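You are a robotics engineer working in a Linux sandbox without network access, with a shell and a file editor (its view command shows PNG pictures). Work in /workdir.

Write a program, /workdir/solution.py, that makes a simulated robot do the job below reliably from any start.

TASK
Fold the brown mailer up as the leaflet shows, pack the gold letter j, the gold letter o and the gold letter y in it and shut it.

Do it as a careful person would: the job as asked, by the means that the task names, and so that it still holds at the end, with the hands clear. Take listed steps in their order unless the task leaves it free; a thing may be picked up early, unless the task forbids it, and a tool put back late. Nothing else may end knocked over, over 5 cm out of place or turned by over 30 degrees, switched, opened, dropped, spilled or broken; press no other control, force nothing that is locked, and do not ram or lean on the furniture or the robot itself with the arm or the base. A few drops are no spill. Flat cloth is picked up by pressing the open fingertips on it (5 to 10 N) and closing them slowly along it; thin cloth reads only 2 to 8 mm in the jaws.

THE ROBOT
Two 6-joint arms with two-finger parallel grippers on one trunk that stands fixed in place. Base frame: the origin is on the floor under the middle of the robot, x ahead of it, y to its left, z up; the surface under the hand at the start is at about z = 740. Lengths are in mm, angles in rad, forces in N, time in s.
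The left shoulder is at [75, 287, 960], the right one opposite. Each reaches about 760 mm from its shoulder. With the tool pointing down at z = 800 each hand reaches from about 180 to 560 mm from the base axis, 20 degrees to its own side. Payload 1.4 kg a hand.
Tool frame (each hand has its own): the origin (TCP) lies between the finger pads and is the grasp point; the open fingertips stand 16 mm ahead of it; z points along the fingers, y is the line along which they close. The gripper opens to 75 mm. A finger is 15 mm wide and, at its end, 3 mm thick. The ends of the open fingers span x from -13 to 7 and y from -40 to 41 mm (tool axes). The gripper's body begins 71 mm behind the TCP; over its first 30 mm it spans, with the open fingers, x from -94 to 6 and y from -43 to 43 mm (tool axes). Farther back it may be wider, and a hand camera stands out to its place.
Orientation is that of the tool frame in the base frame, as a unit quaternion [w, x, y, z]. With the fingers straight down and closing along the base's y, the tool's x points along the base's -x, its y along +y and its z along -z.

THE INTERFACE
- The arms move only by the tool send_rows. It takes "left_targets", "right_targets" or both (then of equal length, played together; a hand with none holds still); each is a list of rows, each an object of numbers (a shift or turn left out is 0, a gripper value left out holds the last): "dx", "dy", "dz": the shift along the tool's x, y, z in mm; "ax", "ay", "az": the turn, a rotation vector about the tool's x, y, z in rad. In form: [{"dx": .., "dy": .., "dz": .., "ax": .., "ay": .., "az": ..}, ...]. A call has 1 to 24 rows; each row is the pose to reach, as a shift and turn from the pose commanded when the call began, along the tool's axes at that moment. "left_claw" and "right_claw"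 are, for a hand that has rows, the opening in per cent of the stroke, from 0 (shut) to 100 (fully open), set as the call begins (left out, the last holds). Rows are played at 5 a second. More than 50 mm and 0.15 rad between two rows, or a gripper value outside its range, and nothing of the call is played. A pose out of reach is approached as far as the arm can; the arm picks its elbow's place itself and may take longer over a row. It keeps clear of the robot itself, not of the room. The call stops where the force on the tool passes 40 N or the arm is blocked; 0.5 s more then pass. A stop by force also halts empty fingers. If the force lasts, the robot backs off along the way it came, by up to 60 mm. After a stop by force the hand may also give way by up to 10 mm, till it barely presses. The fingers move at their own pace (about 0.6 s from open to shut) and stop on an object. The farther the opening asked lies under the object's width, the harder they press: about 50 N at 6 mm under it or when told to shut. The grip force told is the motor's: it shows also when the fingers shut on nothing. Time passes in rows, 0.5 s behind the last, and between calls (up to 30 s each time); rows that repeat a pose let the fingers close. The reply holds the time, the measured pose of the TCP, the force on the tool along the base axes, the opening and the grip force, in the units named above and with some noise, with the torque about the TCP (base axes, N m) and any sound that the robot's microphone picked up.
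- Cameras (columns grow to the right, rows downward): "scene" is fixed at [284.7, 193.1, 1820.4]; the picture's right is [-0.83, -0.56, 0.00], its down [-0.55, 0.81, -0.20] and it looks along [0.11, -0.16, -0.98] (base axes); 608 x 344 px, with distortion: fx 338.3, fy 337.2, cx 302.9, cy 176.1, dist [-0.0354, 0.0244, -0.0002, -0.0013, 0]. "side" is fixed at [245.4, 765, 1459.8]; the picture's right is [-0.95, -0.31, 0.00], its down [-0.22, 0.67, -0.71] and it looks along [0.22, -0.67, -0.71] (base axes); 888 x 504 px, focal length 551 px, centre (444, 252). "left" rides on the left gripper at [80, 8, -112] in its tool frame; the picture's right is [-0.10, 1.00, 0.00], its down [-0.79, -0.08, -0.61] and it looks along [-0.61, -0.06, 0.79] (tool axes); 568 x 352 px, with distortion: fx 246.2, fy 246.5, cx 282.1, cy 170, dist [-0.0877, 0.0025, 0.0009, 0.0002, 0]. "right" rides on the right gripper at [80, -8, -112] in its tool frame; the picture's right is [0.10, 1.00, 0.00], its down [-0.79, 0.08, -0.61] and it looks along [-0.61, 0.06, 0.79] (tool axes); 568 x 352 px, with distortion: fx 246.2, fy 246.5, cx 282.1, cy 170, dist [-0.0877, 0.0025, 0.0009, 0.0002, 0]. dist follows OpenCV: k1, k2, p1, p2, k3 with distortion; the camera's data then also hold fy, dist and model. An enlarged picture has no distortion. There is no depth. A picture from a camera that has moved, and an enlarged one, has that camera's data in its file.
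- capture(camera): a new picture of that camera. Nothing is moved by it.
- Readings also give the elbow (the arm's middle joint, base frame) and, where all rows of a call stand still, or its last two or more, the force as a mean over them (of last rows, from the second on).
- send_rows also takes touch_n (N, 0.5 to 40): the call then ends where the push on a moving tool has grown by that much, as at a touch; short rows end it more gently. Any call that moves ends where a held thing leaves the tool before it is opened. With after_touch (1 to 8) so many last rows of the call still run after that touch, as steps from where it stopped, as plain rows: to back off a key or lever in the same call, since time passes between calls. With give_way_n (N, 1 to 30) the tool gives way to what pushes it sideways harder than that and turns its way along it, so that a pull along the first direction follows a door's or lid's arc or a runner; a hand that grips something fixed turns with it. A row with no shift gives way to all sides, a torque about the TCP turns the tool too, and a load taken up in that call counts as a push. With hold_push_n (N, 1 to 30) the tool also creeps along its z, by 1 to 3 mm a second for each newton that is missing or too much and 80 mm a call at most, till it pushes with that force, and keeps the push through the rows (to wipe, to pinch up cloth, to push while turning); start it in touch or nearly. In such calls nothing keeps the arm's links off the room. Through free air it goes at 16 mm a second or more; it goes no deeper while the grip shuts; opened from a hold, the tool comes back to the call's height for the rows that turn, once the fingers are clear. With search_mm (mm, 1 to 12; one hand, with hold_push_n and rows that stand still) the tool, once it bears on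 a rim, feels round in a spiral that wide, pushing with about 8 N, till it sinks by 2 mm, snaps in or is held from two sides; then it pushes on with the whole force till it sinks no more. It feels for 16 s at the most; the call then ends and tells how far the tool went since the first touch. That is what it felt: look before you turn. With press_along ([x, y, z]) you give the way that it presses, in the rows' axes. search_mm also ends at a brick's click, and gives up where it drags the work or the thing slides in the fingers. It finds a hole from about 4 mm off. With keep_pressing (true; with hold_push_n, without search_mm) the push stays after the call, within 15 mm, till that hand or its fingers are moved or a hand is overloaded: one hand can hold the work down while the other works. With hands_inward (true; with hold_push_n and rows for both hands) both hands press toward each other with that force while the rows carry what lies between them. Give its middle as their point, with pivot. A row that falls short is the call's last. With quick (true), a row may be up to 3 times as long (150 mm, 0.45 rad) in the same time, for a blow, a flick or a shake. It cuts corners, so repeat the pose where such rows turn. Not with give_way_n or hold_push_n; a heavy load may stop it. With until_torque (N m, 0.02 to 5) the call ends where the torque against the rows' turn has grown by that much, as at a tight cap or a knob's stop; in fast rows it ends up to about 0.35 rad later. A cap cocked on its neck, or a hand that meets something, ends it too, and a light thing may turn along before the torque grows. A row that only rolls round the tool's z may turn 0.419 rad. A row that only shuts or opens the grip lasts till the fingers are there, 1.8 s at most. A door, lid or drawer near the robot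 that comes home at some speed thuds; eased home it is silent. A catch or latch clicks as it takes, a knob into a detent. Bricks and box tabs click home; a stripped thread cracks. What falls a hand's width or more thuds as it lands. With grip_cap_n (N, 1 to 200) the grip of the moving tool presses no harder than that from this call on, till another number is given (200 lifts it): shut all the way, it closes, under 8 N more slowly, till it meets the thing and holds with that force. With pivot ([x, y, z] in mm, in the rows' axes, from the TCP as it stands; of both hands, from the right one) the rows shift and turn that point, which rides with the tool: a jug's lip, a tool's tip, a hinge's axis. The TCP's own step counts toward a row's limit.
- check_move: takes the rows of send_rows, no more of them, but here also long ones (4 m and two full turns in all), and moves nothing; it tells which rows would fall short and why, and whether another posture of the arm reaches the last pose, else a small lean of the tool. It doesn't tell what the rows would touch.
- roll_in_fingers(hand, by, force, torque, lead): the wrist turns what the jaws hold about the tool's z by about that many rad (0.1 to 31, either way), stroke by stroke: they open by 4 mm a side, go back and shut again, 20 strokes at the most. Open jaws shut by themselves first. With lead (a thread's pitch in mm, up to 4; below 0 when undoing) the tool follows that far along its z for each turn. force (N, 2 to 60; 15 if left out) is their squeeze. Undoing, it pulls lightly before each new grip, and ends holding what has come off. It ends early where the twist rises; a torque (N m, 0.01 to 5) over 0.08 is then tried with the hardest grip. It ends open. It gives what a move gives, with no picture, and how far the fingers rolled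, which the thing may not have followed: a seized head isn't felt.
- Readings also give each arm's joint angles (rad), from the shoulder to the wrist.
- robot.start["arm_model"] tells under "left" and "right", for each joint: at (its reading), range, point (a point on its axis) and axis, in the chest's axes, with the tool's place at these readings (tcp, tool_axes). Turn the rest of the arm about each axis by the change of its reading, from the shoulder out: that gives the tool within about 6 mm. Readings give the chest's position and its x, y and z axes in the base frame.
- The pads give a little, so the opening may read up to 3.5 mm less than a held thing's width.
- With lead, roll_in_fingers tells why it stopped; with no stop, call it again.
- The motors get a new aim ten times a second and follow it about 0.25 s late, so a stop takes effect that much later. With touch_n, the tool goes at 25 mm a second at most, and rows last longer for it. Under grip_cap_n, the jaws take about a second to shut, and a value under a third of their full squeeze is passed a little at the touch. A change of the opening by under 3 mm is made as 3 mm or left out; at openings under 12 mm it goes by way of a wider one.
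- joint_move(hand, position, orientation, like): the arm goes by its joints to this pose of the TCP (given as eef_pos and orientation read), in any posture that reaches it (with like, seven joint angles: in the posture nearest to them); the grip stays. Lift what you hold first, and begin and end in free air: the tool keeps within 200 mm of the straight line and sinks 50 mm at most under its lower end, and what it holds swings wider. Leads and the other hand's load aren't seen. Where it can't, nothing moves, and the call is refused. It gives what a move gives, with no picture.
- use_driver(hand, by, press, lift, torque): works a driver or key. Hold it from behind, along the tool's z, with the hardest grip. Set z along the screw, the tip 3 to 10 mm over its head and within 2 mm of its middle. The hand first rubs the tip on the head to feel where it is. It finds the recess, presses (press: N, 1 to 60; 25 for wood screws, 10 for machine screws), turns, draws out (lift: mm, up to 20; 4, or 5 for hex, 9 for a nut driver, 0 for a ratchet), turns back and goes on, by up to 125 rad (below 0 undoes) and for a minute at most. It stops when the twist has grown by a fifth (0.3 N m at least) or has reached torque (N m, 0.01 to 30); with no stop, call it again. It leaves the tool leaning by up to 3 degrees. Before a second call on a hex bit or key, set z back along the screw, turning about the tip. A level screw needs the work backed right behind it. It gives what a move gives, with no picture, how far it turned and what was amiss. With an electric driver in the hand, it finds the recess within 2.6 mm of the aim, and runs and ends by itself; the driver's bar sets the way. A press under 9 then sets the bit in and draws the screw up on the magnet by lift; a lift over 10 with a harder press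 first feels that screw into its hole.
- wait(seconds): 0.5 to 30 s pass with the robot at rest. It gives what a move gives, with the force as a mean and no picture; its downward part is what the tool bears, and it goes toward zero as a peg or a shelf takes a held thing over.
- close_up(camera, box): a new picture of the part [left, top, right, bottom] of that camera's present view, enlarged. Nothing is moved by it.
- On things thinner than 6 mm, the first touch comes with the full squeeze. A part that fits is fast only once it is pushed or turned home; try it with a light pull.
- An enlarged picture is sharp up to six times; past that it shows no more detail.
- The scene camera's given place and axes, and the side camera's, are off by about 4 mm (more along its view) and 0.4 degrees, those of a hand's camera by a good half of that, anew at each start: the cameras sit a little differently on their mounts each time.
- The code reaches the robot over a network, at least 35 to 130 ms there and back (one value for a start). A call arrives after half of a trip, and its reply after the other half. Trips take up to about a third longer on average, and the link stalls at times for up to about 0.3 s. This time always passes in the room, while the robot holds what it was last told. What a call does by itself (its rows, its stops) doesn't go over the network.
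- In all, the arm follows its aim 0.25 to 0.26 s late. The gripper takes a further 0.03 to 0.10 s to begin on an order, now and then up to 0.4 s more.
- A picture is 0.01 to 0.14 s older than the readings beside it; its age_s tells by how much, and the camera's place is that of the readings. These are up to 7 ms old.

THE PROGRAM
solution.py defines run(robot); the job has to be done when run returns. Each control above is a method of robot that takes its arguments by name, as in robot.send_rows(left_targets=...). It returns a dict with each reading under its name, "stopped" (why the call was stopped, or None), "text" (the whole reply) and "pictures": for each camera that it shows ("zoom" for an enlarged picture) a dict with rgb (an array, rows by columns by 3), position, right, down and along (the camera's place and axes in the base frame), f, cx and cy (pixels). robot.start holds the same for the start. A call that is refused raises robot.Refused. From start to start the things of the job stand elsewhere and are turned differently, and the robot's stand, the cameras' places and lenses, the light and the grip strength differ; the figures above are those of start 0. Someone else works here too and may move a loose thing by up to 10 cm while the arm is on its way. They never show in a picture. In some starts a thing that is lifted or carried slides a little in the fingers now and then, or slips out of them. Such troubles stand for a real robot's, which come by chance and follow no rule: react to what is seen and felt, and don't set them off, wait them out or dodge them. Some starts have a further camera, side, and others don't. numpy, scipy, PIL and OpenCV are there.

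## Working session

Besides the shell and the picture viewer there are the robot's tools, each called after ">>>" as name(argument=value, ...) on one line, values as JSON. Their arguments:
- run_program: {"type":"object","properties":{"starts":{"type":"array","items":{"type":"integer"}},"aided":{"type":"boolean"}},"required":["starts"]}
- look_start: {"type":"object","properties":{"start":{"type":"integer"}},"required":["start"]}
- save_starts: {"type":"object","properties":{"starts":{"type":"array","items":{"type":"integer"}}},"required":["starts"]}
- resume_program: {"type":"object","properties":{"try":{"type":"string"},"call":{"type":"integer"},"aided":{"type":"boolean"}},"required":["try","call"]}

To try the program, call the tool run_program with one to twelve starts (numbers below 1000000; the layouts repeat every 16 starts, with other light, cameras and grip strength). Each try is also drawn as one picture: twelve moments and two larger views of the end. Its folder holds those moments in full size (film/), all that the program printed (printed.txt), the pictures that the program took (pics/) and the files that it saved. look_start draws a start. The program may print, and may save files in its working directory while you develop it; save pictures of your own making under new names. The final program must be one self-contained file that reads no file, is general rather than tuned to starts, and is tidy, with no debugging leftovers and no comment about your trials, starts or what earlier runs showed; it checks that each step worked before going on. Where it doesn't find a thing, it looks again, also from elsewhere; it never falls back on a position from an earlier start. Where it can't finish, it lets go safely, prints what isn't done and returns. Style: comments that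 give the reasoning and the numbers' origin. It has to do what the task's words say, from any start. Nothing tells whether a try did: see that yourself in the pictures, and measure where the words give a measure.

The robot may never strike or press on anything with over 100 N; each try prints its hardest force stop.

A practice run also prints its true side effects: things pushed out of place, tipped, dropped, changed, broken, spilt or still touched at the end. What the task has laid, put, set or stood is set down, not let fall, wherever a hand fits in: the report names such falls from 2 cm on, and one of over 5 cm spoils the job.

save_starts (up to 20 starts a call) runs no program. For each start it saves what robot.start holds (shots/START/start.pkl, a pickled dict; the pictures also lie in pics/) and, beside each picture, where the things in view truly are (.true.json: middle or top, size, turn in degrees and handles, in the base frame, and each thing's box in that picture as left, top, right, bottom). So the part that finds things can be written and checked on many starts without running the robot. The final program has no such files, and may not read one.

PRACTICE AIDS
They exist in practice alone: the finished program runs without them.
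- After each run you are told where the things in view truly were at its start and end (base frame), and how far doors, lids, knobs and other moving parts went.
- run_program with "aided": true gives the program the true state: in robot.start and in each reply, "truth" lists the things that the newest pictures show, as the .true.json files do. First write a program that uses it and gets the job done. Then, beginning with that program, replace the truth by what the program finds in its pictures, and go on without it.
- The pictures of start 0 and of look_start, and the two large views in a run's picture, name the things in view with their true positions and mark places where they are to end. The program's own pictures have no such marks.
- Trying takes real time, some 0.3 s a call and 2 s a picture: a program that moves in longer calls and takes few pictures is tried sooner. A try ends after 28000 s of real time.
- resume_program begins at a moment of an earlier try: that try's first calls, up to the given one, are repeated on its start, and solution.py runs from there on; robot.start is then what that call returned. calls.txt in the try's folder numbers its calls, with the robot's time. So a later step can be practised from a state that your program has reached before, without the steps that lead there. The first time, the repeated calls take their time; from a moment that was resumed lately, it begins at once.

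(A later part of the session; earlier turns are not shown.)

```bash
cd /workdir/dev && cat k9_job.py
```

```text
from k8_fold import *  # DEV

# --------------------------------------------------------------------------
# The job.
# --------------------------------------------------------------------------

FIRST_EAR = ("back ear", 1)            # the left hand reaches it wherever the blank lies; it then serves as a handle
EARS = (FIRST_EAR, ("back ear", -1), ("front ear", -1), ("front ear", 1))
WINGS = (("wing", 1), ("wing", -1))
SLOTS = (48, 0, -48)                   # the letters' places across the floor, which is 180 mm wide inside

# Places on the table where both arms have the reach and the wrist travel for a step, by the arms' model.
# The mailer is slid from one to the next; all are left of the letters' board and short of the leaflet.
LEFT_WALL_PLACE, RIGHT_WALL_PLACE, PACKING_PLACE = station(388, 190, 22), station(382, 168, 22), station(378, 145, 0)

SOFT_GRIP = 9                          # the letters squash to half their width under 25 N


class Job(Folding):
    """Each step does what is still missing of its part, so that it can be repeated after a setback."""

    def __init__(self, robot):
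        super().__init__(robot)
        self.calibrated, self.ear_place = False, None
        self.letters = {}                  # outside, in the base frame
        self.packed = {}                   # inside, in the mailer's frame
        self.shifts = []                   # the name of a packed letter for each time that it was shifted

    def lying(self, names, least):
        """Those of the panels that are folded by less than least degrees."""
        return [name for name in names if self.angles.get(name, 0) < least]

    def stand(self, names, least):
        """Whether all the panels are seen folded that far.
        From above a flat ear looks much like a steep one, so a panel never lifted is not measured."""
        self.survey(*[name for name in names if name in self.angles])
        return not self.lying(names, least)

    def locate(self):
        """The blank on the table is the measure for everything: the scene camera and both arms are fitted to it."""
        for arm in (self.right, self.left):
            self.hands.jump(arm, parking_place(arm))
        self.scene_error = np.eye(4)
        fit = self.find_mailer(spread=IN_SCENE, turns=range(-180, 180, 5))
        self.settle(fit)
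        self.scene_error = self.box @ inv(fit.box)
        for arm in (self.left, self.right):
            if not any(self.calibrate(arm) for _ in range(3)):
                raise Unfinished(f"the {arm.hand} hand's camera does not make out the blank")
        self.calibrated = True

    def carry_by_ear(self, goal):
        """Slide the blank to within 16 mm of goal, which the places' reach allows for."""
        for _ in range(3):
            if gap(self.box, goal) > 16:
                grip = self.ear_grip(FIRST_EAR, self.angles.get("back", 0), 15)
                self.park(self.right)
                self.pinch(self.left, grip, up(grip, 70))
                self.slide(self.left, grip, goal)
                self.let_go(self.left)
                self.look()

    def stand_first_ear(self):
        self.hold_down(self.right, [0, -235, CARD])      # the right flap's end, nearest to that arm
        self.straddle(FIRST_EAR)
        self.fold_ear(self.left, FIRST_EAR)
        self.lift_off(self.right)

    def stand_ears(self):
        """Lift the ends of the side flaps and the ears while all round them is flat; then each hand folds the ears
        on its side.  An ear that is up by 35 degrees can be scooped without lifting it again."""
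        left, right = self.left, self.right
        if self.ear_place is None:      # 15 mm to the left keeps the turning blank off what lies to its right
            self.ear_place = station(np.clip(self.box[0, 3], 372, 405), max(self.box[1, 3] + 15, 200), 0)
        self.carry_by_ear(self.ear_place)
        ears = self.lying(EARS, 65)
        for name in self.lying([("inner", 1), ("inner", -1)], 5) + self.lying(ears, 35):
            self.straddle(name)
        for arm, spot, banks in ((left, [0, -140, CARD], (22, 10)), (right, [-20, 60, CARD], (40, 25, 10))):
            own, other = [ear for ear in ears[::-1] if ear[1] == arm.side], self.hands.other(arm)
            if own:
                self.park(arm)
                self.hold_down(other, spot, banks)
                for ear in own:
                    self.fold_ear(arm, ear)
                self.lift_off(other)

    def crease_flaps(self):
        """The left flap is left at 45 degrees, ready to be rolled in.  The right one is left at 20: high enough to
        pass over the letters' board, and low enough for the right hand to get at the ears."""
        self.carry_by_ear(self.ear_place)
        for arm, peak in ((self.left, 92), (self.right, 56)):
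            other = self.hands.other(arm)
            if self.angles.get(("outer", arm.side), 0) < 0.3 * (peak - 25):
                if ("outer", arm.side) in self.angles:      # the finger missed the flap's end before
                    self.straddle(("inner", arm.side))
                self.park(arm)
                self.hold_down(other, [-10, -20 * arm.side, CARD], (25, 12))
                self.raise_flap(arm, peak)
                self.lift_off(other)

    def flaps_creased(self):
        """Under half of the intended angle means that the finger has missed the flap."""
        self.survey(("outer", 1), ("outer", -1))
        return self.angles["outer", 1] > 20 and self.angles["outer", -1] > 8

    def build_left_wall(self):
        if self.angles["outer", 1] < 75:
            # The beam that carries the arms bounds the left hand's press on the rim, by the motors' readings.
            press = self.palm(self.left, 1, -3, -2, 31)
            places = [shifted(LEFT_WALL_PLACE, [x, 0, 0]) for x in range(0, 26, 5)]
            self.carry_by_ear(next((place for place in places if self.left.margin(place @ press) > 0), places[-1]))
            self.prop_walls()
        self.roll_in(self.left)
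        self.press_home(1)
        self.leave_wall(self.left, 1)
        self.lift_off(self.right, 100)

    def build_right_wall(self):
        """The left wall now keeps front and back up, and the left hand holds the mailer by it."""
        self.hold_wall(RIGHT_WALL_PLACE)
        self.roll_in(self.right)
        self.leave_wall(self.right, -1)
        self.park(self.right)
        self.look()
        self.slide(self.left, self.where(self.left), PACKING_PLACE)
        self.leave_wall(self.left, 1)
        self.approach(self.left, self.palm(self.left, -1, 90), jaws=34)
        self.go(self.left, self.palm(self.left, -1, 7), rest=1)
        self.go(self.left, self.palm(self.left, -1, 0), 30, jaws=17, rest=1)
        self.press_home(-1)
        self.leave_wall(self.left, -1)

    def wall_stands(self, side):
        """Seated tabs click; and a flap that is not held springs open, which shows from above.
        The ears let front and back lean out by 3 or 4 degrees under one rim, and by 1 or 2 under both."""
        ends = ("back", "front")
        if self.hands.clicks >= 2:
            self.angles.update(dict.fromkeys((*flap(side), *EARS), 90))
            self.angles.update(dict.fromkeys(ends, 87 if side == 1 else 88.5))
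            self.survey(("outer", side))
            self.hands.clicks = 0
            if self.angles["outer", side] > 75:
                self.angles["outer", side] = 90
                self.locked.update(flap(side), () if side == 1 else (*ends, *EARS))
                return True
        self.angles.update(zip(flap(side), (45, 5, 22)))      # as a flap rests that has sprung open
        self.survey(*ends * (side == 1), *flap(side)[::2])
        if self.angles["outer", side] > 75:      # rolled in, it stands on its tabs beside their slots
            self.angles.update(zip(flap(side), (90, 70, 110)))
        return False

    def bring_back(self):
        """Slide the box by its front wall to where the lid is in reach, if it has got away from there."""
        if gap(self.box, PACKING_PLACE) > 24:
            def plan(choice):
                grip = tip_at([-WALL_U, 30, 50], attitude(*choice))
                return [grip, up(grip, 70), inv(self.box) @ PACKING_PLACE @ grip]

            grip, above, _ = plan(self.choose(self.left, [(-90, 20), (-90, 35), (-90, 5), (90, -15)], plan))
            self.park(self.right)
            self.pinch(self.left, grip, above)
            self.slide(self.left, grip, PACKING_PLACE)
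            self.let_go(self.left)
            self.survey()

    def plan_packing(self, name, slot, packed):
        """The best way to bring a letter to a slot beside the strokes in packed, among the four best narrow and
        wide grips of each hand: (cost, grip, tool when the letter is set down, the letter's pose then)."""
        letter, later = self.letters[name], list(LETTERS)[list(LETTERS).index(name) + 1:]
        others = [other.points() for other in self.letters.values() if other.name in later]
        best = (np.inf,)
        for arm, extra in ((self.right, 0), (self.left, 25)):      # the left arm has to reach past the upright lid
            grips = pick_choices(arm, letter, self.box, others) if extra < best[0] else []
            for grip in [g for g in grips if g.width < 25][:4] + [g for g in grips if g.width >= 25][:4]:
                if extra + grip.cost < best[0]:
                    price, *placing = place_choice(letter, grip, self.box, slot, packed)
                    best = min(best, (extra + grip.cost + price, grip, *placing), key=lambda plan: plan[0])
        return best

    def share_slots(self, names):
        """A slot for each letter, such that they are easiest to set down one after the other."""
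        def total(slots):
            packed, costs = [other.points() for other in self.packed.values()], []
            for name, slot in zip(names, slots):
                cost, *plan = self.plan_packing(name, slot, packed)
                costs.append(min(cost, 50))
                packed += [self.letters[name].points(plan[-1])] if plan else []
            self.note("slots %s %s" % (slots, np.round(costs, 1)))  # DEV
            return sum(costs)

        free = sorted(SLOTS, key=lambda v: -min((abs(v - p.place[1, 3]) for p in self.packed.values()), default=0))
        return min(itertools.permutations(free[:len(names)]), key=total)

    def pack_letters(self):
        self.bring_back()
        for letter in self.strays():
            self.shift_letter(letter)
        names = [name for name in LETTERS if name not in self.packed]
        self.letters = self.find_letters(names)
        expect(all(name in self.letters for name in names), "a letter is not to be seen")
        for name, slot in zip(names, self.share_slots(names)):
            if name != names[0]:      # the one before may have turned in the fingers
                self.see_packed()
            cost, *plan = self.plan_packing(name, slot, [other.points() for other in self.packed.values()])
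            expect(np.isfinite(cost), f"no hand can take the letter {name}")
            self.note("plan %s %.1f slot %d w%d lean %d" % (name, cost, slot, plan[0].width, plan[0].lean), arm=plan[0].arm)  # DEV
            self.note("  at %s wall %.0f axis %s" % (np.r_[plan[2][:2, 3], heading_of(plan[2])].round(), wall_clearance(apply(plan[1], hand_points(plan[0].width + 10))), (plan[1][:2, 2] * 57).round()))  # DEV
            self.pack(self.letters[name], *plan)

    def pack(self, letter, grip, down, lying):
        """Pick a letter up, by the hand's own camera, and set it down on the floor with the tool at down.
        It is carried 100 mm up, over the 78 mm walls."""
        arm = grip.arm

        def check_grip():
            expect(arm.width > 3, f"the letter {letter.name} is not in the fingers")

        self.park(self.hands.other(arm))
        self.travel(arm, inv(self.box) @ backed_off(letter.place @ grip.take, 95), min(grip.width + 22, 75))
        seen = self.see_letter(arm, letter)
        expect(seen.score > 0.6 and gap(seen.place, letter.place, 40) < 28, f"the letter {letter.name} has been moved")
        take = seen.place @ grip.take
        self.reach(arm, [inv(self.box) @ backed_off(take, distance) for distance in (70, 30, 8, 0)])
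        self.go(arm, self.aimed(arm), jaws=0, grip_cap_n=SOFT_GRIP, rest=6)      # capped jaws take over a second
        self.note("grip " + letter.name)  # DEV
        check_grip()
        load = letter.points(inv(pad_at(grip.frame, grip.lean))) * 1.25      # the centre line, grown by a stroke
        try:
            self.go(arm, inv(self.box) @ up(take, 30), 60)
            check_grip()
            for _ in range(3):      # till the hand is over the mailer as that lies now
                self.travel(arm, up(down, 100), load=load, speed=170)
                check_grip()
                if self.look() < 10:
                    break
            self.reach(arm, [up(down, height) for height in (90, 24, 6, -1)])
        except Setback:
            if arm.width > 3:      # back to where it lay, so that letting go does not drop it
                self.travel(arm, inv(self.box) @ up(take, 30), load=load, speed=120)
                self.go(arm, inv(self.box) @ take, 60)
            raise
        self.note("down " + letter.name)  # DEV
        check_grip()
        self.go(arm, self.aimed(arm), jaws=grip.width + 10, grip_cap_n=FULL_GRIP, rest=1)
        self.go(arm, [backed_off(self.where(arm), 20), up(down, 100)], 120)
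        self.packed[letter.name] = Letter(letter.name, letter.line, lying)

    def strays(self):
        """Packed letters in the way of wings or tuck.  After two goes one stays: the lid may shut all the same."""
        return [letter for letter in self.packed.values()
                if np.abs(way_clear(letter)).max() > 7 and self.shifts.count(letter.name) < 2]

    def shift_letter(self, letter):
        """Slide a letter over the floor by one stroke, if a hand can get at it with 6 mm to spare."""
        self.shifts.append(letter.name)
        packed, opening = [other.points() for other in self.packed.values()], 2 * STROKE + 9
        choices = [(room, tool, arm) for arm in (self.left, self.right)
                   for room, tool in stroke_choices(arm, letter, self.box, packed, opening) if room > 6]
        if not choices:
            return
        _, grip, arm = max(choices, key=lambda choice: choice[0])
        self.park(self.hands.other(arm))
        self.approach(arm, up(grip, 100), jaws=opening)
        self.reach(arm, [up(grip, height) for height in (90, 24, 16, 0)])
        self.go(arm, self.aimed(arm), jaws=0, grip_cap_n=SOFT_GRIP, rest=6)
        self.note("shift grip %s" % way_clear(letter).round())  # DEV
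        self.reach(arm, [shifted(grip, way_clear(letter) + [0, 0, 1])] * 2, 30)
        self.go(arm, self.aimed(arm), jaws=opening - 4, grip_cap_n=FULL_GRIP, rest=1)
        self.go(arm, [up(self.where(arm), 20), up(self.where(arm), 100)])
< truncated lines 271-320 >
...eeps the lid down against its crease's spring, so a lid
        that stays within 3 degrees of level, or 6 mm at its edge, is tucked in.  From above a lid that stands ajar
        looks shut; from low beside the mailer it shows against the table.  Brown furniture behind the mailer can
        make a shut lid look ajar, but not the other way round: then the other hand looks too."""
        self.survey("lid", "tuck")
        self.angles["tuck"] = 90
        angles = []
        for arm, tool in ((self.left, pose([-10, 190, 112], attitude(-90, 32))),
                          (self.right, pose([-20, -180, 140], attitude(75, 22)))):
            if max(angles, default=0) < 87:
                angles.append(self.seen_angles(arm, tool, ["lid"], 92)["lid"])
        self.angles["lid"] = max(angles)
        return self.angles["lid"] >= 87

    def steps(self):
        """What is to be done, how, and the check that it has been.  An ear at 65 degrees or more is turned the rest
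        of the way by the side wall; a tuck at 25 or more leans far enough to be pressed on from above."""
        return [
            ("finding the mailer", self.locate, lambda: self.calibrated),
            ("creasing the first ear", self.stand_first_ear, lambda: self.stand([FIRST_EAR], 65)),
            ("creasing the other ears", self.stand_ears, lambda: self.stand(EARS, 65)),
            ("creasing the side flaps", self.crease_flaps, self.flaps_creased),
            ("raising front and back and locking the left wall", self.build_left_wall, lambda: self.wall_stands(1)),
            ("locking the right wall", self.build_right_wall, lambda: self.wall_stands(-1)),
            ("packing the letters", self.pack_letters, self.letters_packed),
            ("folding the lid's wings in", self.fold_wings, self.wings_folded),
            ("folding the tuck flap", self.fold_tuck, lambda: self.stand(["tuck"], 25)),
            ("shutting the lid", self.close_lid, self.lid_shut),
        ]

    def attempt(self, what, action, check):
        """Act and check till the check holds.  It is also made after a setback, to learn what has been done."""
        for _ in range(5):
            for part in (action, check):
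                try:
                    if part():
                        return
                except (Setback, self.robot.Refused) as setback:
                    print(f"Setback in {what}: {setback}.")
                    self.retreat()
        raise Unfinished(f"{what} did not work in five attempts")


def run(robot):
    job = Job(robot)
    steps = job.steps()
    try:
        while steps:
            job.attempt(*steps[0])
            steps.pop(0)
    except Exception as trouble:      # whatever it is, the hands must not be left pressing on the card
        with contextlib.suppress(Setback, robot.Refused):
            job.retreat()
        print(f"Stopped: {trouble}.  Not done: {'; '.join(step[0] for step in steps)}.")
    else:
        print("The mailer is folded up, holds the three letters and is shut.")
```

```bash
cd /workdir/dev && sed -n '/self.note("both held/,/def roll_flap/p' k8_fold.py; echo ------; cat k6_work.py
```

```text
        self.note("both held %.0f %.1f" % (gap(self.where(holder), finger(90, 0, 0), 0), np.degrees(np.arcsin(self.where(holder)[2, 1]))), "box", "front", "back", ("front ear", -1), ("back ear", -1))  # DEV
        self.let_go(helper, 100)
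        self.go(helper, shifted(self.where(helper), [0, 150, 15]), 150)
        self.note("helper off", "box", "front", "back", "lid", ("front ear", 1), ("back ear", 1))  # DEV
        check_hold(0)
        self.look("back", "front")
        self.note("  seen %.0f %.0f" % (self.angles["front"], self.angles["back"]))  # DEV
        # At under 80 degrees an ear stands 8 mm higher than the rim that is to cover it.
        expect(min(self.angles["front"], self.angles["back"]) > 80, "a wall has sagged under the finger")
        self.angles["front"] = min(self.angles["front"], 89)      # from above, a steeper wall looks just the same

    def wall_grip(self, side):
        """The pose with the jaws deep over a side wall, leaning so that the hand keeps off the upright lid."""
        return tip_at([-18, side * 95, 22], attitude(0, 16))

    def roll_flap(self, arm):
------
from k5_letters import *  # DEV

# --------------------------------------------------------------------------
# Motions of the hands, given in the mailer's frame.
# --------------------------------------------------------------------------

FULL_GRIP = 200        # the value that lifts a cap on the grip; under a cap, empty jaws move slowly


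def parking_place(arm):
    """Beside the table, where the scene camera sees past the arm."""
    return pose([170, 540 * arm.side, 1000], attitude(50 * arm.side))


class Moving:
    """Knows where the mailer is and how it is folded, and moves the hands round it."""

    def __init__(self, robot):
        self.robot, self.hands = robot, Hands(robot)
        self.left, self.right = self.hands.left, self.hands.right
        self.box = station(400, 50, 0)     # the middle of the table, round which the mailer is first sought
        self.angles = {}                   # of the creases that have been folded
        self.note = lambda *a, **k: None  # DEV

    def go(self, arm, tools, speed=100.0, jaws=None, **options):
        """In straight lines through one pose or a list of them."""
        tools = tools if isinstance(tools, list) else [tools]
        self.hands.move(arm, [self.box @ tool for tool in tools], speed, jaws, **options)

    def where(self, arm):
        return inv(self.box) @ arm.tool

    def aimed(self, arm):
        return inv(self.box) @ arm.aim

    def bearing(self, arm, tool, newtons, point=None, sideways=(0, 0, 0)):
        """The pose to command so that the hand stays at tool and bears down with that force, at a point or else
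        at the fingertips.  sideways is a further force, as a share of that one."""
        tool = self.box @ tool
        point = apply(tool, [0, 0, FINGERTIP]) if point is None else apply(self.box, point)
        force = newtons * self.box[:3, :3] @ (np.array([0, 0, -1]) + sideways)
        return inv(self.box) @ pressed(arm.side, tool, force, point)

    def follow(self, arm, steps, speed=50.0, slack=np.zeros(3)):
        """steps: (tool, force on the work, its point, jaws).  The joints' friction and the card's stiffness are known
        only roughly, so most of what the hand falls short by is added to the next step, up to 14 mm: a few newtons."""
        for tool, force, point, jaws in steps:
            command = self.bearing(arm, tool, 1, point, force + np.array([0, 0, 1]))
            self.go(arm, shifted(command, slack), speed, jaws, rest=1)
            slack = np.clip(slack + 0.8 * (tool[:3, 3] - self.where(arm)[:3, 3]), -14, 14)
            if jaws: self.note("follow %s" % slack.round(), "box", "lid", "tuck")  # DEV
        return slack

    def reach(self, arm, tools, speed=90):
        """Through poses in free air, closer than the joints' friction allows at one go."""
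        return self.follow(arm, [(tool, np.zeros(3), None, None) for tool in tools], speed)

    def choose(self, arm, choices, plan, enough=0.15):
        """The first choice whose planned poses all leave the arm enough room, or else the one that leaves most."""
        other = self.hands.other(arm).aim
        best = (-np.inf, None)
        for choice in choices:
            room = min(min(arm.margin(self.box @ tool), wrist_clearance(self.box @ tool, other) / 150)
                       for tool in plan(choice))
            best = max(best, (room, choice), key=lambda entry: entry[0])
            if room > enough:
                break
        return best[1]

    def clearance(self, arm, tool, opening, load):
        """Distance from the hand at tool, with the points of its load, to raised panels, other hand and table."""
        other = self.hands.other(arm)
        points = apply(tool, np.r_[hand_points(opening), load])
        to_hand = cKDTree(apply(self.where(other), hand_points(other.width))).query(points)[0].min() - 6
        return min(card_clearance(points, self.angles), to_hand, points[:, 2].min(),
                   wrist_clearance(tool, self.where(other)) + 10)

    def travel(self, arm, tool, jaws=None, load=np.zeros((0, 3)), speed=220):
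        """Through free air, by the first of some ways round that keeps the hand 15 mm off everything,
        or, near the ends, no closer than it is there.  The jaws shut on leaving, or open on arrival."""
        here = self.aimed(arm)
        ends = [(end[:3, 3], self.clearance(arm, end, arm.width, load) - 3) for end in (here, tool)]

        def spare(place):
            wanted = min(15, *(room + 0.15 * np.linalg.norm(place[:3, 3] - at) for at, room in ends))
            return self.clearance(arm, place, arm.width, load) - wanted

        # Either end may be left upward, toward the arm's own side or toward the robot; short detours come first.
        detours = [(0, 0, 0), (0, 0, 40), (0, 80, 0), (0, 0, 90), (0, 100, 50), (-60, 0, 50), (0, 190, 0),
                   (-60, 130, 60), (0, 0, 150), (0, 190, 90), (-60, 260, 40), (-140, 0, 70)]
        offsets = [np.multiply(detour, [1, arm.side, 1]) for detour in detours]
        ways = []
        for i, k in sorted(itertools.product(range(len(offsets)), repeat=2), key=sum):
            stops = [self.box @ t for t in (here, shifted(here, offsets[i]), shifted(tool, offsets[k]), tool)]
            if min(arm.margin(stop) for stop in stops[1:3]) < min(0.03, arm.margin(stops[0]), arm.margin(stops[3])):
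                continue
            path = stops[:2] + arm.swing_path(*stops[1:3]) + stops[3:]
            on_the_way = [between(a, b, share) for a, b in zip(path, path[1:])
                          for share in np.linspace(0, 1, int(gap(a, b, 0) / 14) + 2)[1:]]
            ways.append((min(spare(inv(self.box) @ place) for place in on_the_way), path))
            if ways[-1][0] >= 0:
                break
        room, path = max(ways, key=lambda way: way[0])
        self.note("travel", room=room, a=ends[0][1], b=ends[1][1], tried=len(ways))  # DEV
        expect(room > -12 or not len(load), f"the {arm.hand} hand has no clear way for its load")
        shutting = jaws is not None and jaws < arm.width
        self.hands.move(arm, path[1:], speed, **({"jaws": jaws, "grip_cap_n": FULL_GRIP} if shutting else {}))
        if arm.adrift:
            self.hands.jump(arm, path[-1])
        if jaws is not None and not shutting:
            self.go(arm, tool, jaws=jaws, grip_cap_n=FULL_GRIP)

    def park(self, *arms):
        for arm in arms:
            if gap(arm.aim, parking_place(arm)) > 40:
                self.travel(arm, inv(self.box) @ parking_place(arm))

    def lift_off(self, arm, height=90):
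        """Straight up.  Where that is beyond the wrist's travel, the fingers lean away from the shoulder."""
        here = self.where(arm)
        goal, axis = up(here, height), unit(np.cross(here[:3, 3] - apply(inv(self.box), arm_root(arm.side)), [0, 0, 1]))

        def plan(lean):
            return [hinge(goal[:3, 3], axis, lean * DEG) @ goal]

        self.go(arm, [up(here, 4)] + plan(self.choose(arm, (0, 6, 12, 18, 26, 34), plan, 0.03)), 150)

    def retreat(self):
        """Ease every push, let go, and rise over the flaps, which may spring up to 160 mm, before going aside.
        The first 30 mm go slowly: walls that spring open at once would tip the mailer over."""
        for arm in (self.left, self.right):
            if gap(arm.aim, parking_place(arm)) > 40:
                with contextlib.suppress(Setback):
                    self.go(arm, self.where(arm), 60)
                    self.go(arm, self.where(arm), jaws=arm.width + 20 * (arm.width > 1), grip_cap_n=FULL_GRIP, rest=2)
                    self.go(arm, up(self.where(arm), 30), 20)
                    self.lift_off(arm, max(200 - self.where(arm)[2, 3], 50))
        for arm in (self.left, self.right):
            try:
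                self.park(arm)
            except Setback:
                self.hands.jump(arm, parking_place(arm))
```

```bash
cd /workdir && for s in 200 204 208 220; do echo == $s; grep -E "settling|both held|helper off|kept roll|front up|front held|seen|wall [0-9]" runs/069_start$s/log.txt | cut -c1-220 | head -22; done
```

```text
== 200
233 wall 0+45 lean 1 l [-86.  95.  50.] F [-1.  1.  5.] w 2.2 box[414. 197.  21.] t0 Lfe=90 F=44
234   seen 45 l [-90.  95.  50.] F [-1.  1.  5.] w 2.2 
243 wall 17+48 lean 10 l [-64.  96.  47.] F [-2.  0.  3.] w 2.2 box[416. 198.  21.] t0 Lfe=90 F=64
244   seen 65 l [-67.  96.  47.] F [-2.  0.  3.] w 2.2 
253 wall 29+48 lean 16 l [-51.  95.  46.] F [-2.  0.  3.] w 2.2 box[416. 198.  21.] t0 Lfe=91 F=76
254   seen 76 l [-51.  96.  46.] F [-2.  0.  3.] w 2.2 
263 wall 36+46 lean 17 l [-45.  95.  43.] F [-3. -0.  2.] w 2.2 box[415. 197.  20.] t0 Lfe=90 F=82
264   seen 83 l [-45.  96.  43.] F [-3. -0.  2.] w 2.2 
273 wall 39+46 lean 18 l [-40.  95.  42.] F [-2.  1.  3.] w 2.2 box[414. 196.  20.] t0 Lfe=91 F=85
274   seen 86 l [-40.  96.  42.] F [-2.  1.  3.] w 2.2 
278 front held r [ -9. -69.  76.] F [-3. -1. 11.] w 62.2 box[414. 196.  20.] t0 Rfe=90 F=85
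281 front up 9 r [  0. -69.  75.] F [-3. -0. 10.] w 62.2 box[414. 196.  20.] t0 Rfe=89 F=92
287 wall 0+72 lean -19 l [ 62. 103.  54.] F [2. 3. 2.] w 2.2 box[408. 198.  24.] t0 Lbe=89 B=67
288   seen 67 l [74. 93. 54.] F [2. 2. 2.] w 2.2 
298 wall 27+61 lean -6 l [41. 96. 45.] F [-2. -0.  8.] w 2.2 box[403. 198.  27.] t0 Lbe=90 B=84
299   seen 84 l [40. 96. 45.] F [-2. -0.  8.] w 2.2 
300 settling 4.1 r [  1. -70.  69.] F [-6. -1. 15.] w 62.2 Rbe=89 Rfe=88 B=84
301 settling 3.1 r [  0. -69.  69.] F [ 1. -0. 13.] w 61.9 Rbe=89 Rfe=87 B=84
302 settling 2.7 r [ -0. -69.  69.] F [-1. -0. 14.] w 61.9 Rbe=89 Rfe=88 B=84
303 both held 9 2.7 r [ -0. -69.  69.] F [-2.  0. 13.] w 62.2 box[403. 198.  27.] t0 Rbe=89 Rfe=88 B=84
306 helper off l [ 43. 247. 155.] F [ 0. -1. -3.] w 30.2 box[403. 198.  27.] t0 F=92 B=84 Lid=-0
307   seen 91 84 l [ 44. 248. 155.] F [ 0. -1. -3.] w 30.2 
== 204
267 wall 0+51 lean 7 l [-80.  95.  53.] F [-2. -0.  4.] w 2.2 box[401. 189.  21.] t0 Lfe=91 F=50
268   seen 49 l [-82.  95.  53.] F [-2. -0.  4.] w 2.2 
277 wall 20+50 lean 15 l [-57.  95.  51.] F [ 2. -2.  1.] w 2.2 box[401. 189.  21.] t0 Lfe=91 F=71
278   seen 71 l [-57.  95.  51.] F [ 2. -2.  1.] w 2.2 
287 wall 32+47 lean 16 l [-47.  95.  46.] F [-1.  0.  3.] w 2.2 box[401. 189.  21.] t0 Lfe=90 F=80
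288   seen 80 l [-47.  96.  46.] F [-1.  0.  3.] w 2.2 
297 wall 38+48 lean 20 l [-42.  97.  44.] F [-1.  1.  3.] w 2.3 box[400. 190.  21.] t0 Lfe=91 F=85
298   seen 85 l [-42.  95.  44.] F [-1.  1.  3.] w 2.3 
302 front held r [-10. -69.  74.] F [-2. -1. 11.] w 62.3 box[400. 190.  21.] t0 Rfe=90 F=86
305 front up 10 r [ -3. -69.  72.] F [-2. -1. 10.] w 62.1 box[400. 190.  21.] t0 Rfe=89 F=92
311 wall 0+66 lean -14 l [66. 96. 54.] F [2. 0. 3.] w 2.3 box[398. 190.  21.] t0 Lbe=89 B=65
312   seen 64 l [68. 95. 54.] F [2. 0. 3.] w 2.3 
321 wall 23+65 lean -9 l [44. 95. 46.] F [0. 0. 3.] w 2.3 box[396. 190.  22.] t0 Lbe=89 B=88
322   seen 96 l [40. 94. 46.] F [0. 0. 3.] w 2.3 
323 settling 3.7 r [ -5. -70.  67.] F [-6. -2. 14.] w 62.3 Rfe=88 Rbe=89 B=88
324 settling 2.4 r [ -7. -69.  67.] F [ 6.  0. 13.] w 62.0 Rfe=88 Rbe=89 B=88
325 settling 1.5 r [ -6. -69.  66.] F [ 2.  0. 14.] w 62.0 Rfe=87 Rbe=89 B=88
326 both held 13 1.2 r [ -7. -70.  67.] F [ 0. -0. 13.] w 62.1 box[396. 190.  22.] t0 Rfe=87 Rbe=88 B=88
329 helper off l [ 34. 245. 157.] F [-1. -1. -1.] w 30.3 box[396. 190.  22.] t0 F=92 B=88 Lid=-0
331   seen 89 92 l [ 42. 244. 157.] F [-1. -1. -1.] w 30.3 
342 == kept roll1 t=653 box[396. 189.  22.] t0 Lfe=90 Lo=88 Lt=70 Li=86 Rfe=91 Rbe=90 Lbe=90 Ro=19 F=91 B=88
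419 wall 53+38 lean 12 l [-26.  93.  65.] F [-3.  0. 16.] w 2.5 box[466. 209.  24.] t4 Lfe=95 F=49
== 208
243 wall 0+51 lean 7 l [-80.  96.  52.] F [-1.  1.  3.] w 2.1 box[397. 188.  21.] t0 Lfe=91 F=50
244   seen 51 l [-80.  94.  52.] F [-1.  1.  3.] w 2.1 
253 wall 20+50 lean 15 l [-56.  96.  51.] F [-4. -0.  5.] w 2.1 box[396. 188.  20.] t0 Lfe=91 F=70
254   seen 71 l [-56.  95.  51.] F [-4. -0.  5.] w 2.1 
263 wall 32+47 lean 16 l [-45.  95.  47.] F [ 0. -1.  4.] w 2.1 box[396. 189.  20.] t0 Lfe=91 F=80
264   seen 80 l [-45.  95.  47.] F [ 0. -1.  4.] w 2.1 
273 wall 38+48 lean 20 l [-40.  96.  44.] F [-1.  0.  3.] w 2.1 box[394. 190.  19.] t0 Lfe=91 F=86
274   seen 87 l [-40.  95.  44.] F [-1.  0.  3.] w 2.1 
278 front held r [-10. -68.  72.] F [-3. -1. 11.] w 61.4 box[394. 190.  19.] t0 Rfe=89 F=86
281 front up 11 r [ -2. -68.  71.] F [-1. -0. 10.] w 61.4 box[394. 190.  19.] t0 Rfe=88 F=92
287 wall 0+66 lean -14 l [66. 95. 56.] F [-0.  1.  7.] w 2.1 box[394. 190.  20.] t0 Lbe=90 B=65
288   seen 65 l [67. 93. 56.] F [-0.  1.  7.] w 2.1 
297 wall 23+65 lean -9 l [46. 93. 49.] F [1. 1. 4.] w 2.1 box[394. 190.  20.] t0 Lbe=90 B=88
298   seen 88 l [45. 92. 49.] F [1. 1. 4.] w 2.1 
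299 settling 4.4 r [ -3. -68.  66.] F [-2. -2. 14.] w 61.5 Rfe=88 Rbe=88 B=88
300 settling 2.9 r [ -4. -68.  66.] F [ 2. -0. 13.] w 61.0 Rfe=87 Rbe=88 B=88
301 settling 1.7 r [ -4. -68.  66.] F [ 4.  1. 14.] w 61.2 Rfe=87 Rbe=88 B=88
302 both held 12 0.6 r [ -4. -69.  65.] F [ 1. -1. 13.] w 61.2 box[394. 190.  20.] t0 Rfe=87 Rbe=88 B=88
305 helper off l [ 43. 240. 164.] F [-0.  1.  1.] w 30.1 box[394. 190.  20.] t0 F=92 B=88 Lid=0
306   seen 92 88 l [ 43. 239. 164.] F [-0.  1.  1.] w 30.1 
316 == kept roll1 t=579 box[394. 189.  20.] t0 Lfe=90 Lo=89 Lt=72 Li=85 Rfe=90 Rbe=90 Lbe=89 Ro=18 F=91 B=88
377 == kept roll-1 t=677 box[385. 170.  23.] t0 Lfe=90 Rfe=90 Lo=90 Li=93 Rt=25 Ro=90 Ri=130 Lt=88 Lbe=90 Rbe=90 F=86
== 220
277 wall 0+51 lean 7 l [-80.  96.  52.] F [-1.  1.  2.] w 2.2 box[401. 188.  22.] t0 Lfe=91 F=50
278   seen 51 l [-80.  94.  52.] F [-1.  1.  2.] w 2.2 
287 wall 20+50 lean 15 l [-57.  96.  50.] F [-1.  1.  3.] w 2.2 box[401. 189.  22.] t0 Lfe=91 F=71
288   seen 71 l [-57.  95.  50.] F [-1.  1.  3.] w 2.2 
297 wall 32+47 lean 16 l [-47.  96.  47.] F [-3.  1.  3.] w 2.2 box[400. 190.  21.] t0 Lfe=90 F=80
298   seen 83 l [-46.  95.  47.] F [-3.  1.  3.] w 2.2 
307 wall 38+48 lean 20 l [-40.  96.  44.] F [-1.  1.  4.] w 2.2 box[398. 191.  21.] t0 Lfe=91 F=86
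308   seen 107 l [-40.  95.  44.] F [-1.  1.  4.] w 2.2 
312 front held r [ -8. -69.  75.] F [-3. -0. 11.] w 61.6 box[398. 191.  21.] t0 Rfe=90 F=86
315 front up 9 r [ -1. -68.  74.] F [-3. -0. 10.] w 61.6 box[398. 191.  21.] t0 Rfe=90 F=92
321 wall 0+69 lean -17 l [62. 96. 52.] F [2. 0. 3.] w 2.2 box[396. 192.  22.] t0 Lbe=89 B=68
322   seen 67 l [65. 94. 52.] F [2. 0. 3.] w 2.2 
331 wall 25+63 lean -7 l [44. 94. 48.] F [ 2. -1.  3.] w 2.2 box[395. 192.  23.] t0 Lbe=90 B=88
332   seen 88 l [44. 94. 48.] F [ 2. -1.  3.] w 2.2 
333 settling 4.9 r [  0. -69.  69.] F [-3. -0. 14.] w 61.6 Rfe=89 Rbe=89 B=88
334 settling 3.5 r [ -1. -68.  69.] F [ 3.  1. 16.] w 61.5 Rfe=89 Rbe=89 B=88
335 settling 2.7 r [ -2. -68.  68.] F [ 1. -1. 13.] w 61.5 Rfe=89 Rbe=89 B=88
336 both held 9 1.9 r [ -1. -69.  68.] F [ 3. -1. 15.] w 61.5 box[395. 192.  23.] t0 Rbe=88 Rfe=88 B=88
339 helper off l [ 42. 245. 159.] F [2. 0. 1.] w 30.3 box[395. 192.  23.] t0 F=92 B=88 Lid=-0
340   seen 107 88 l [ 43. 245. 159.] F [2. 0. 1.] w 30.3 
350 == kept roll1 t=659 box[395. 190.  23.] t0 Lfe=90 Lt=70 Lo=88 Li=84 Rfe=89 Rbe=88 Lbe=89 Ro=18 F=91
422 wall 53+38 lean 12 l [-24.  92.  64.] F [-2.  0. 18.] w 2.5 box[467. 201.  23.] t4 Lfe=93 F=52
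```

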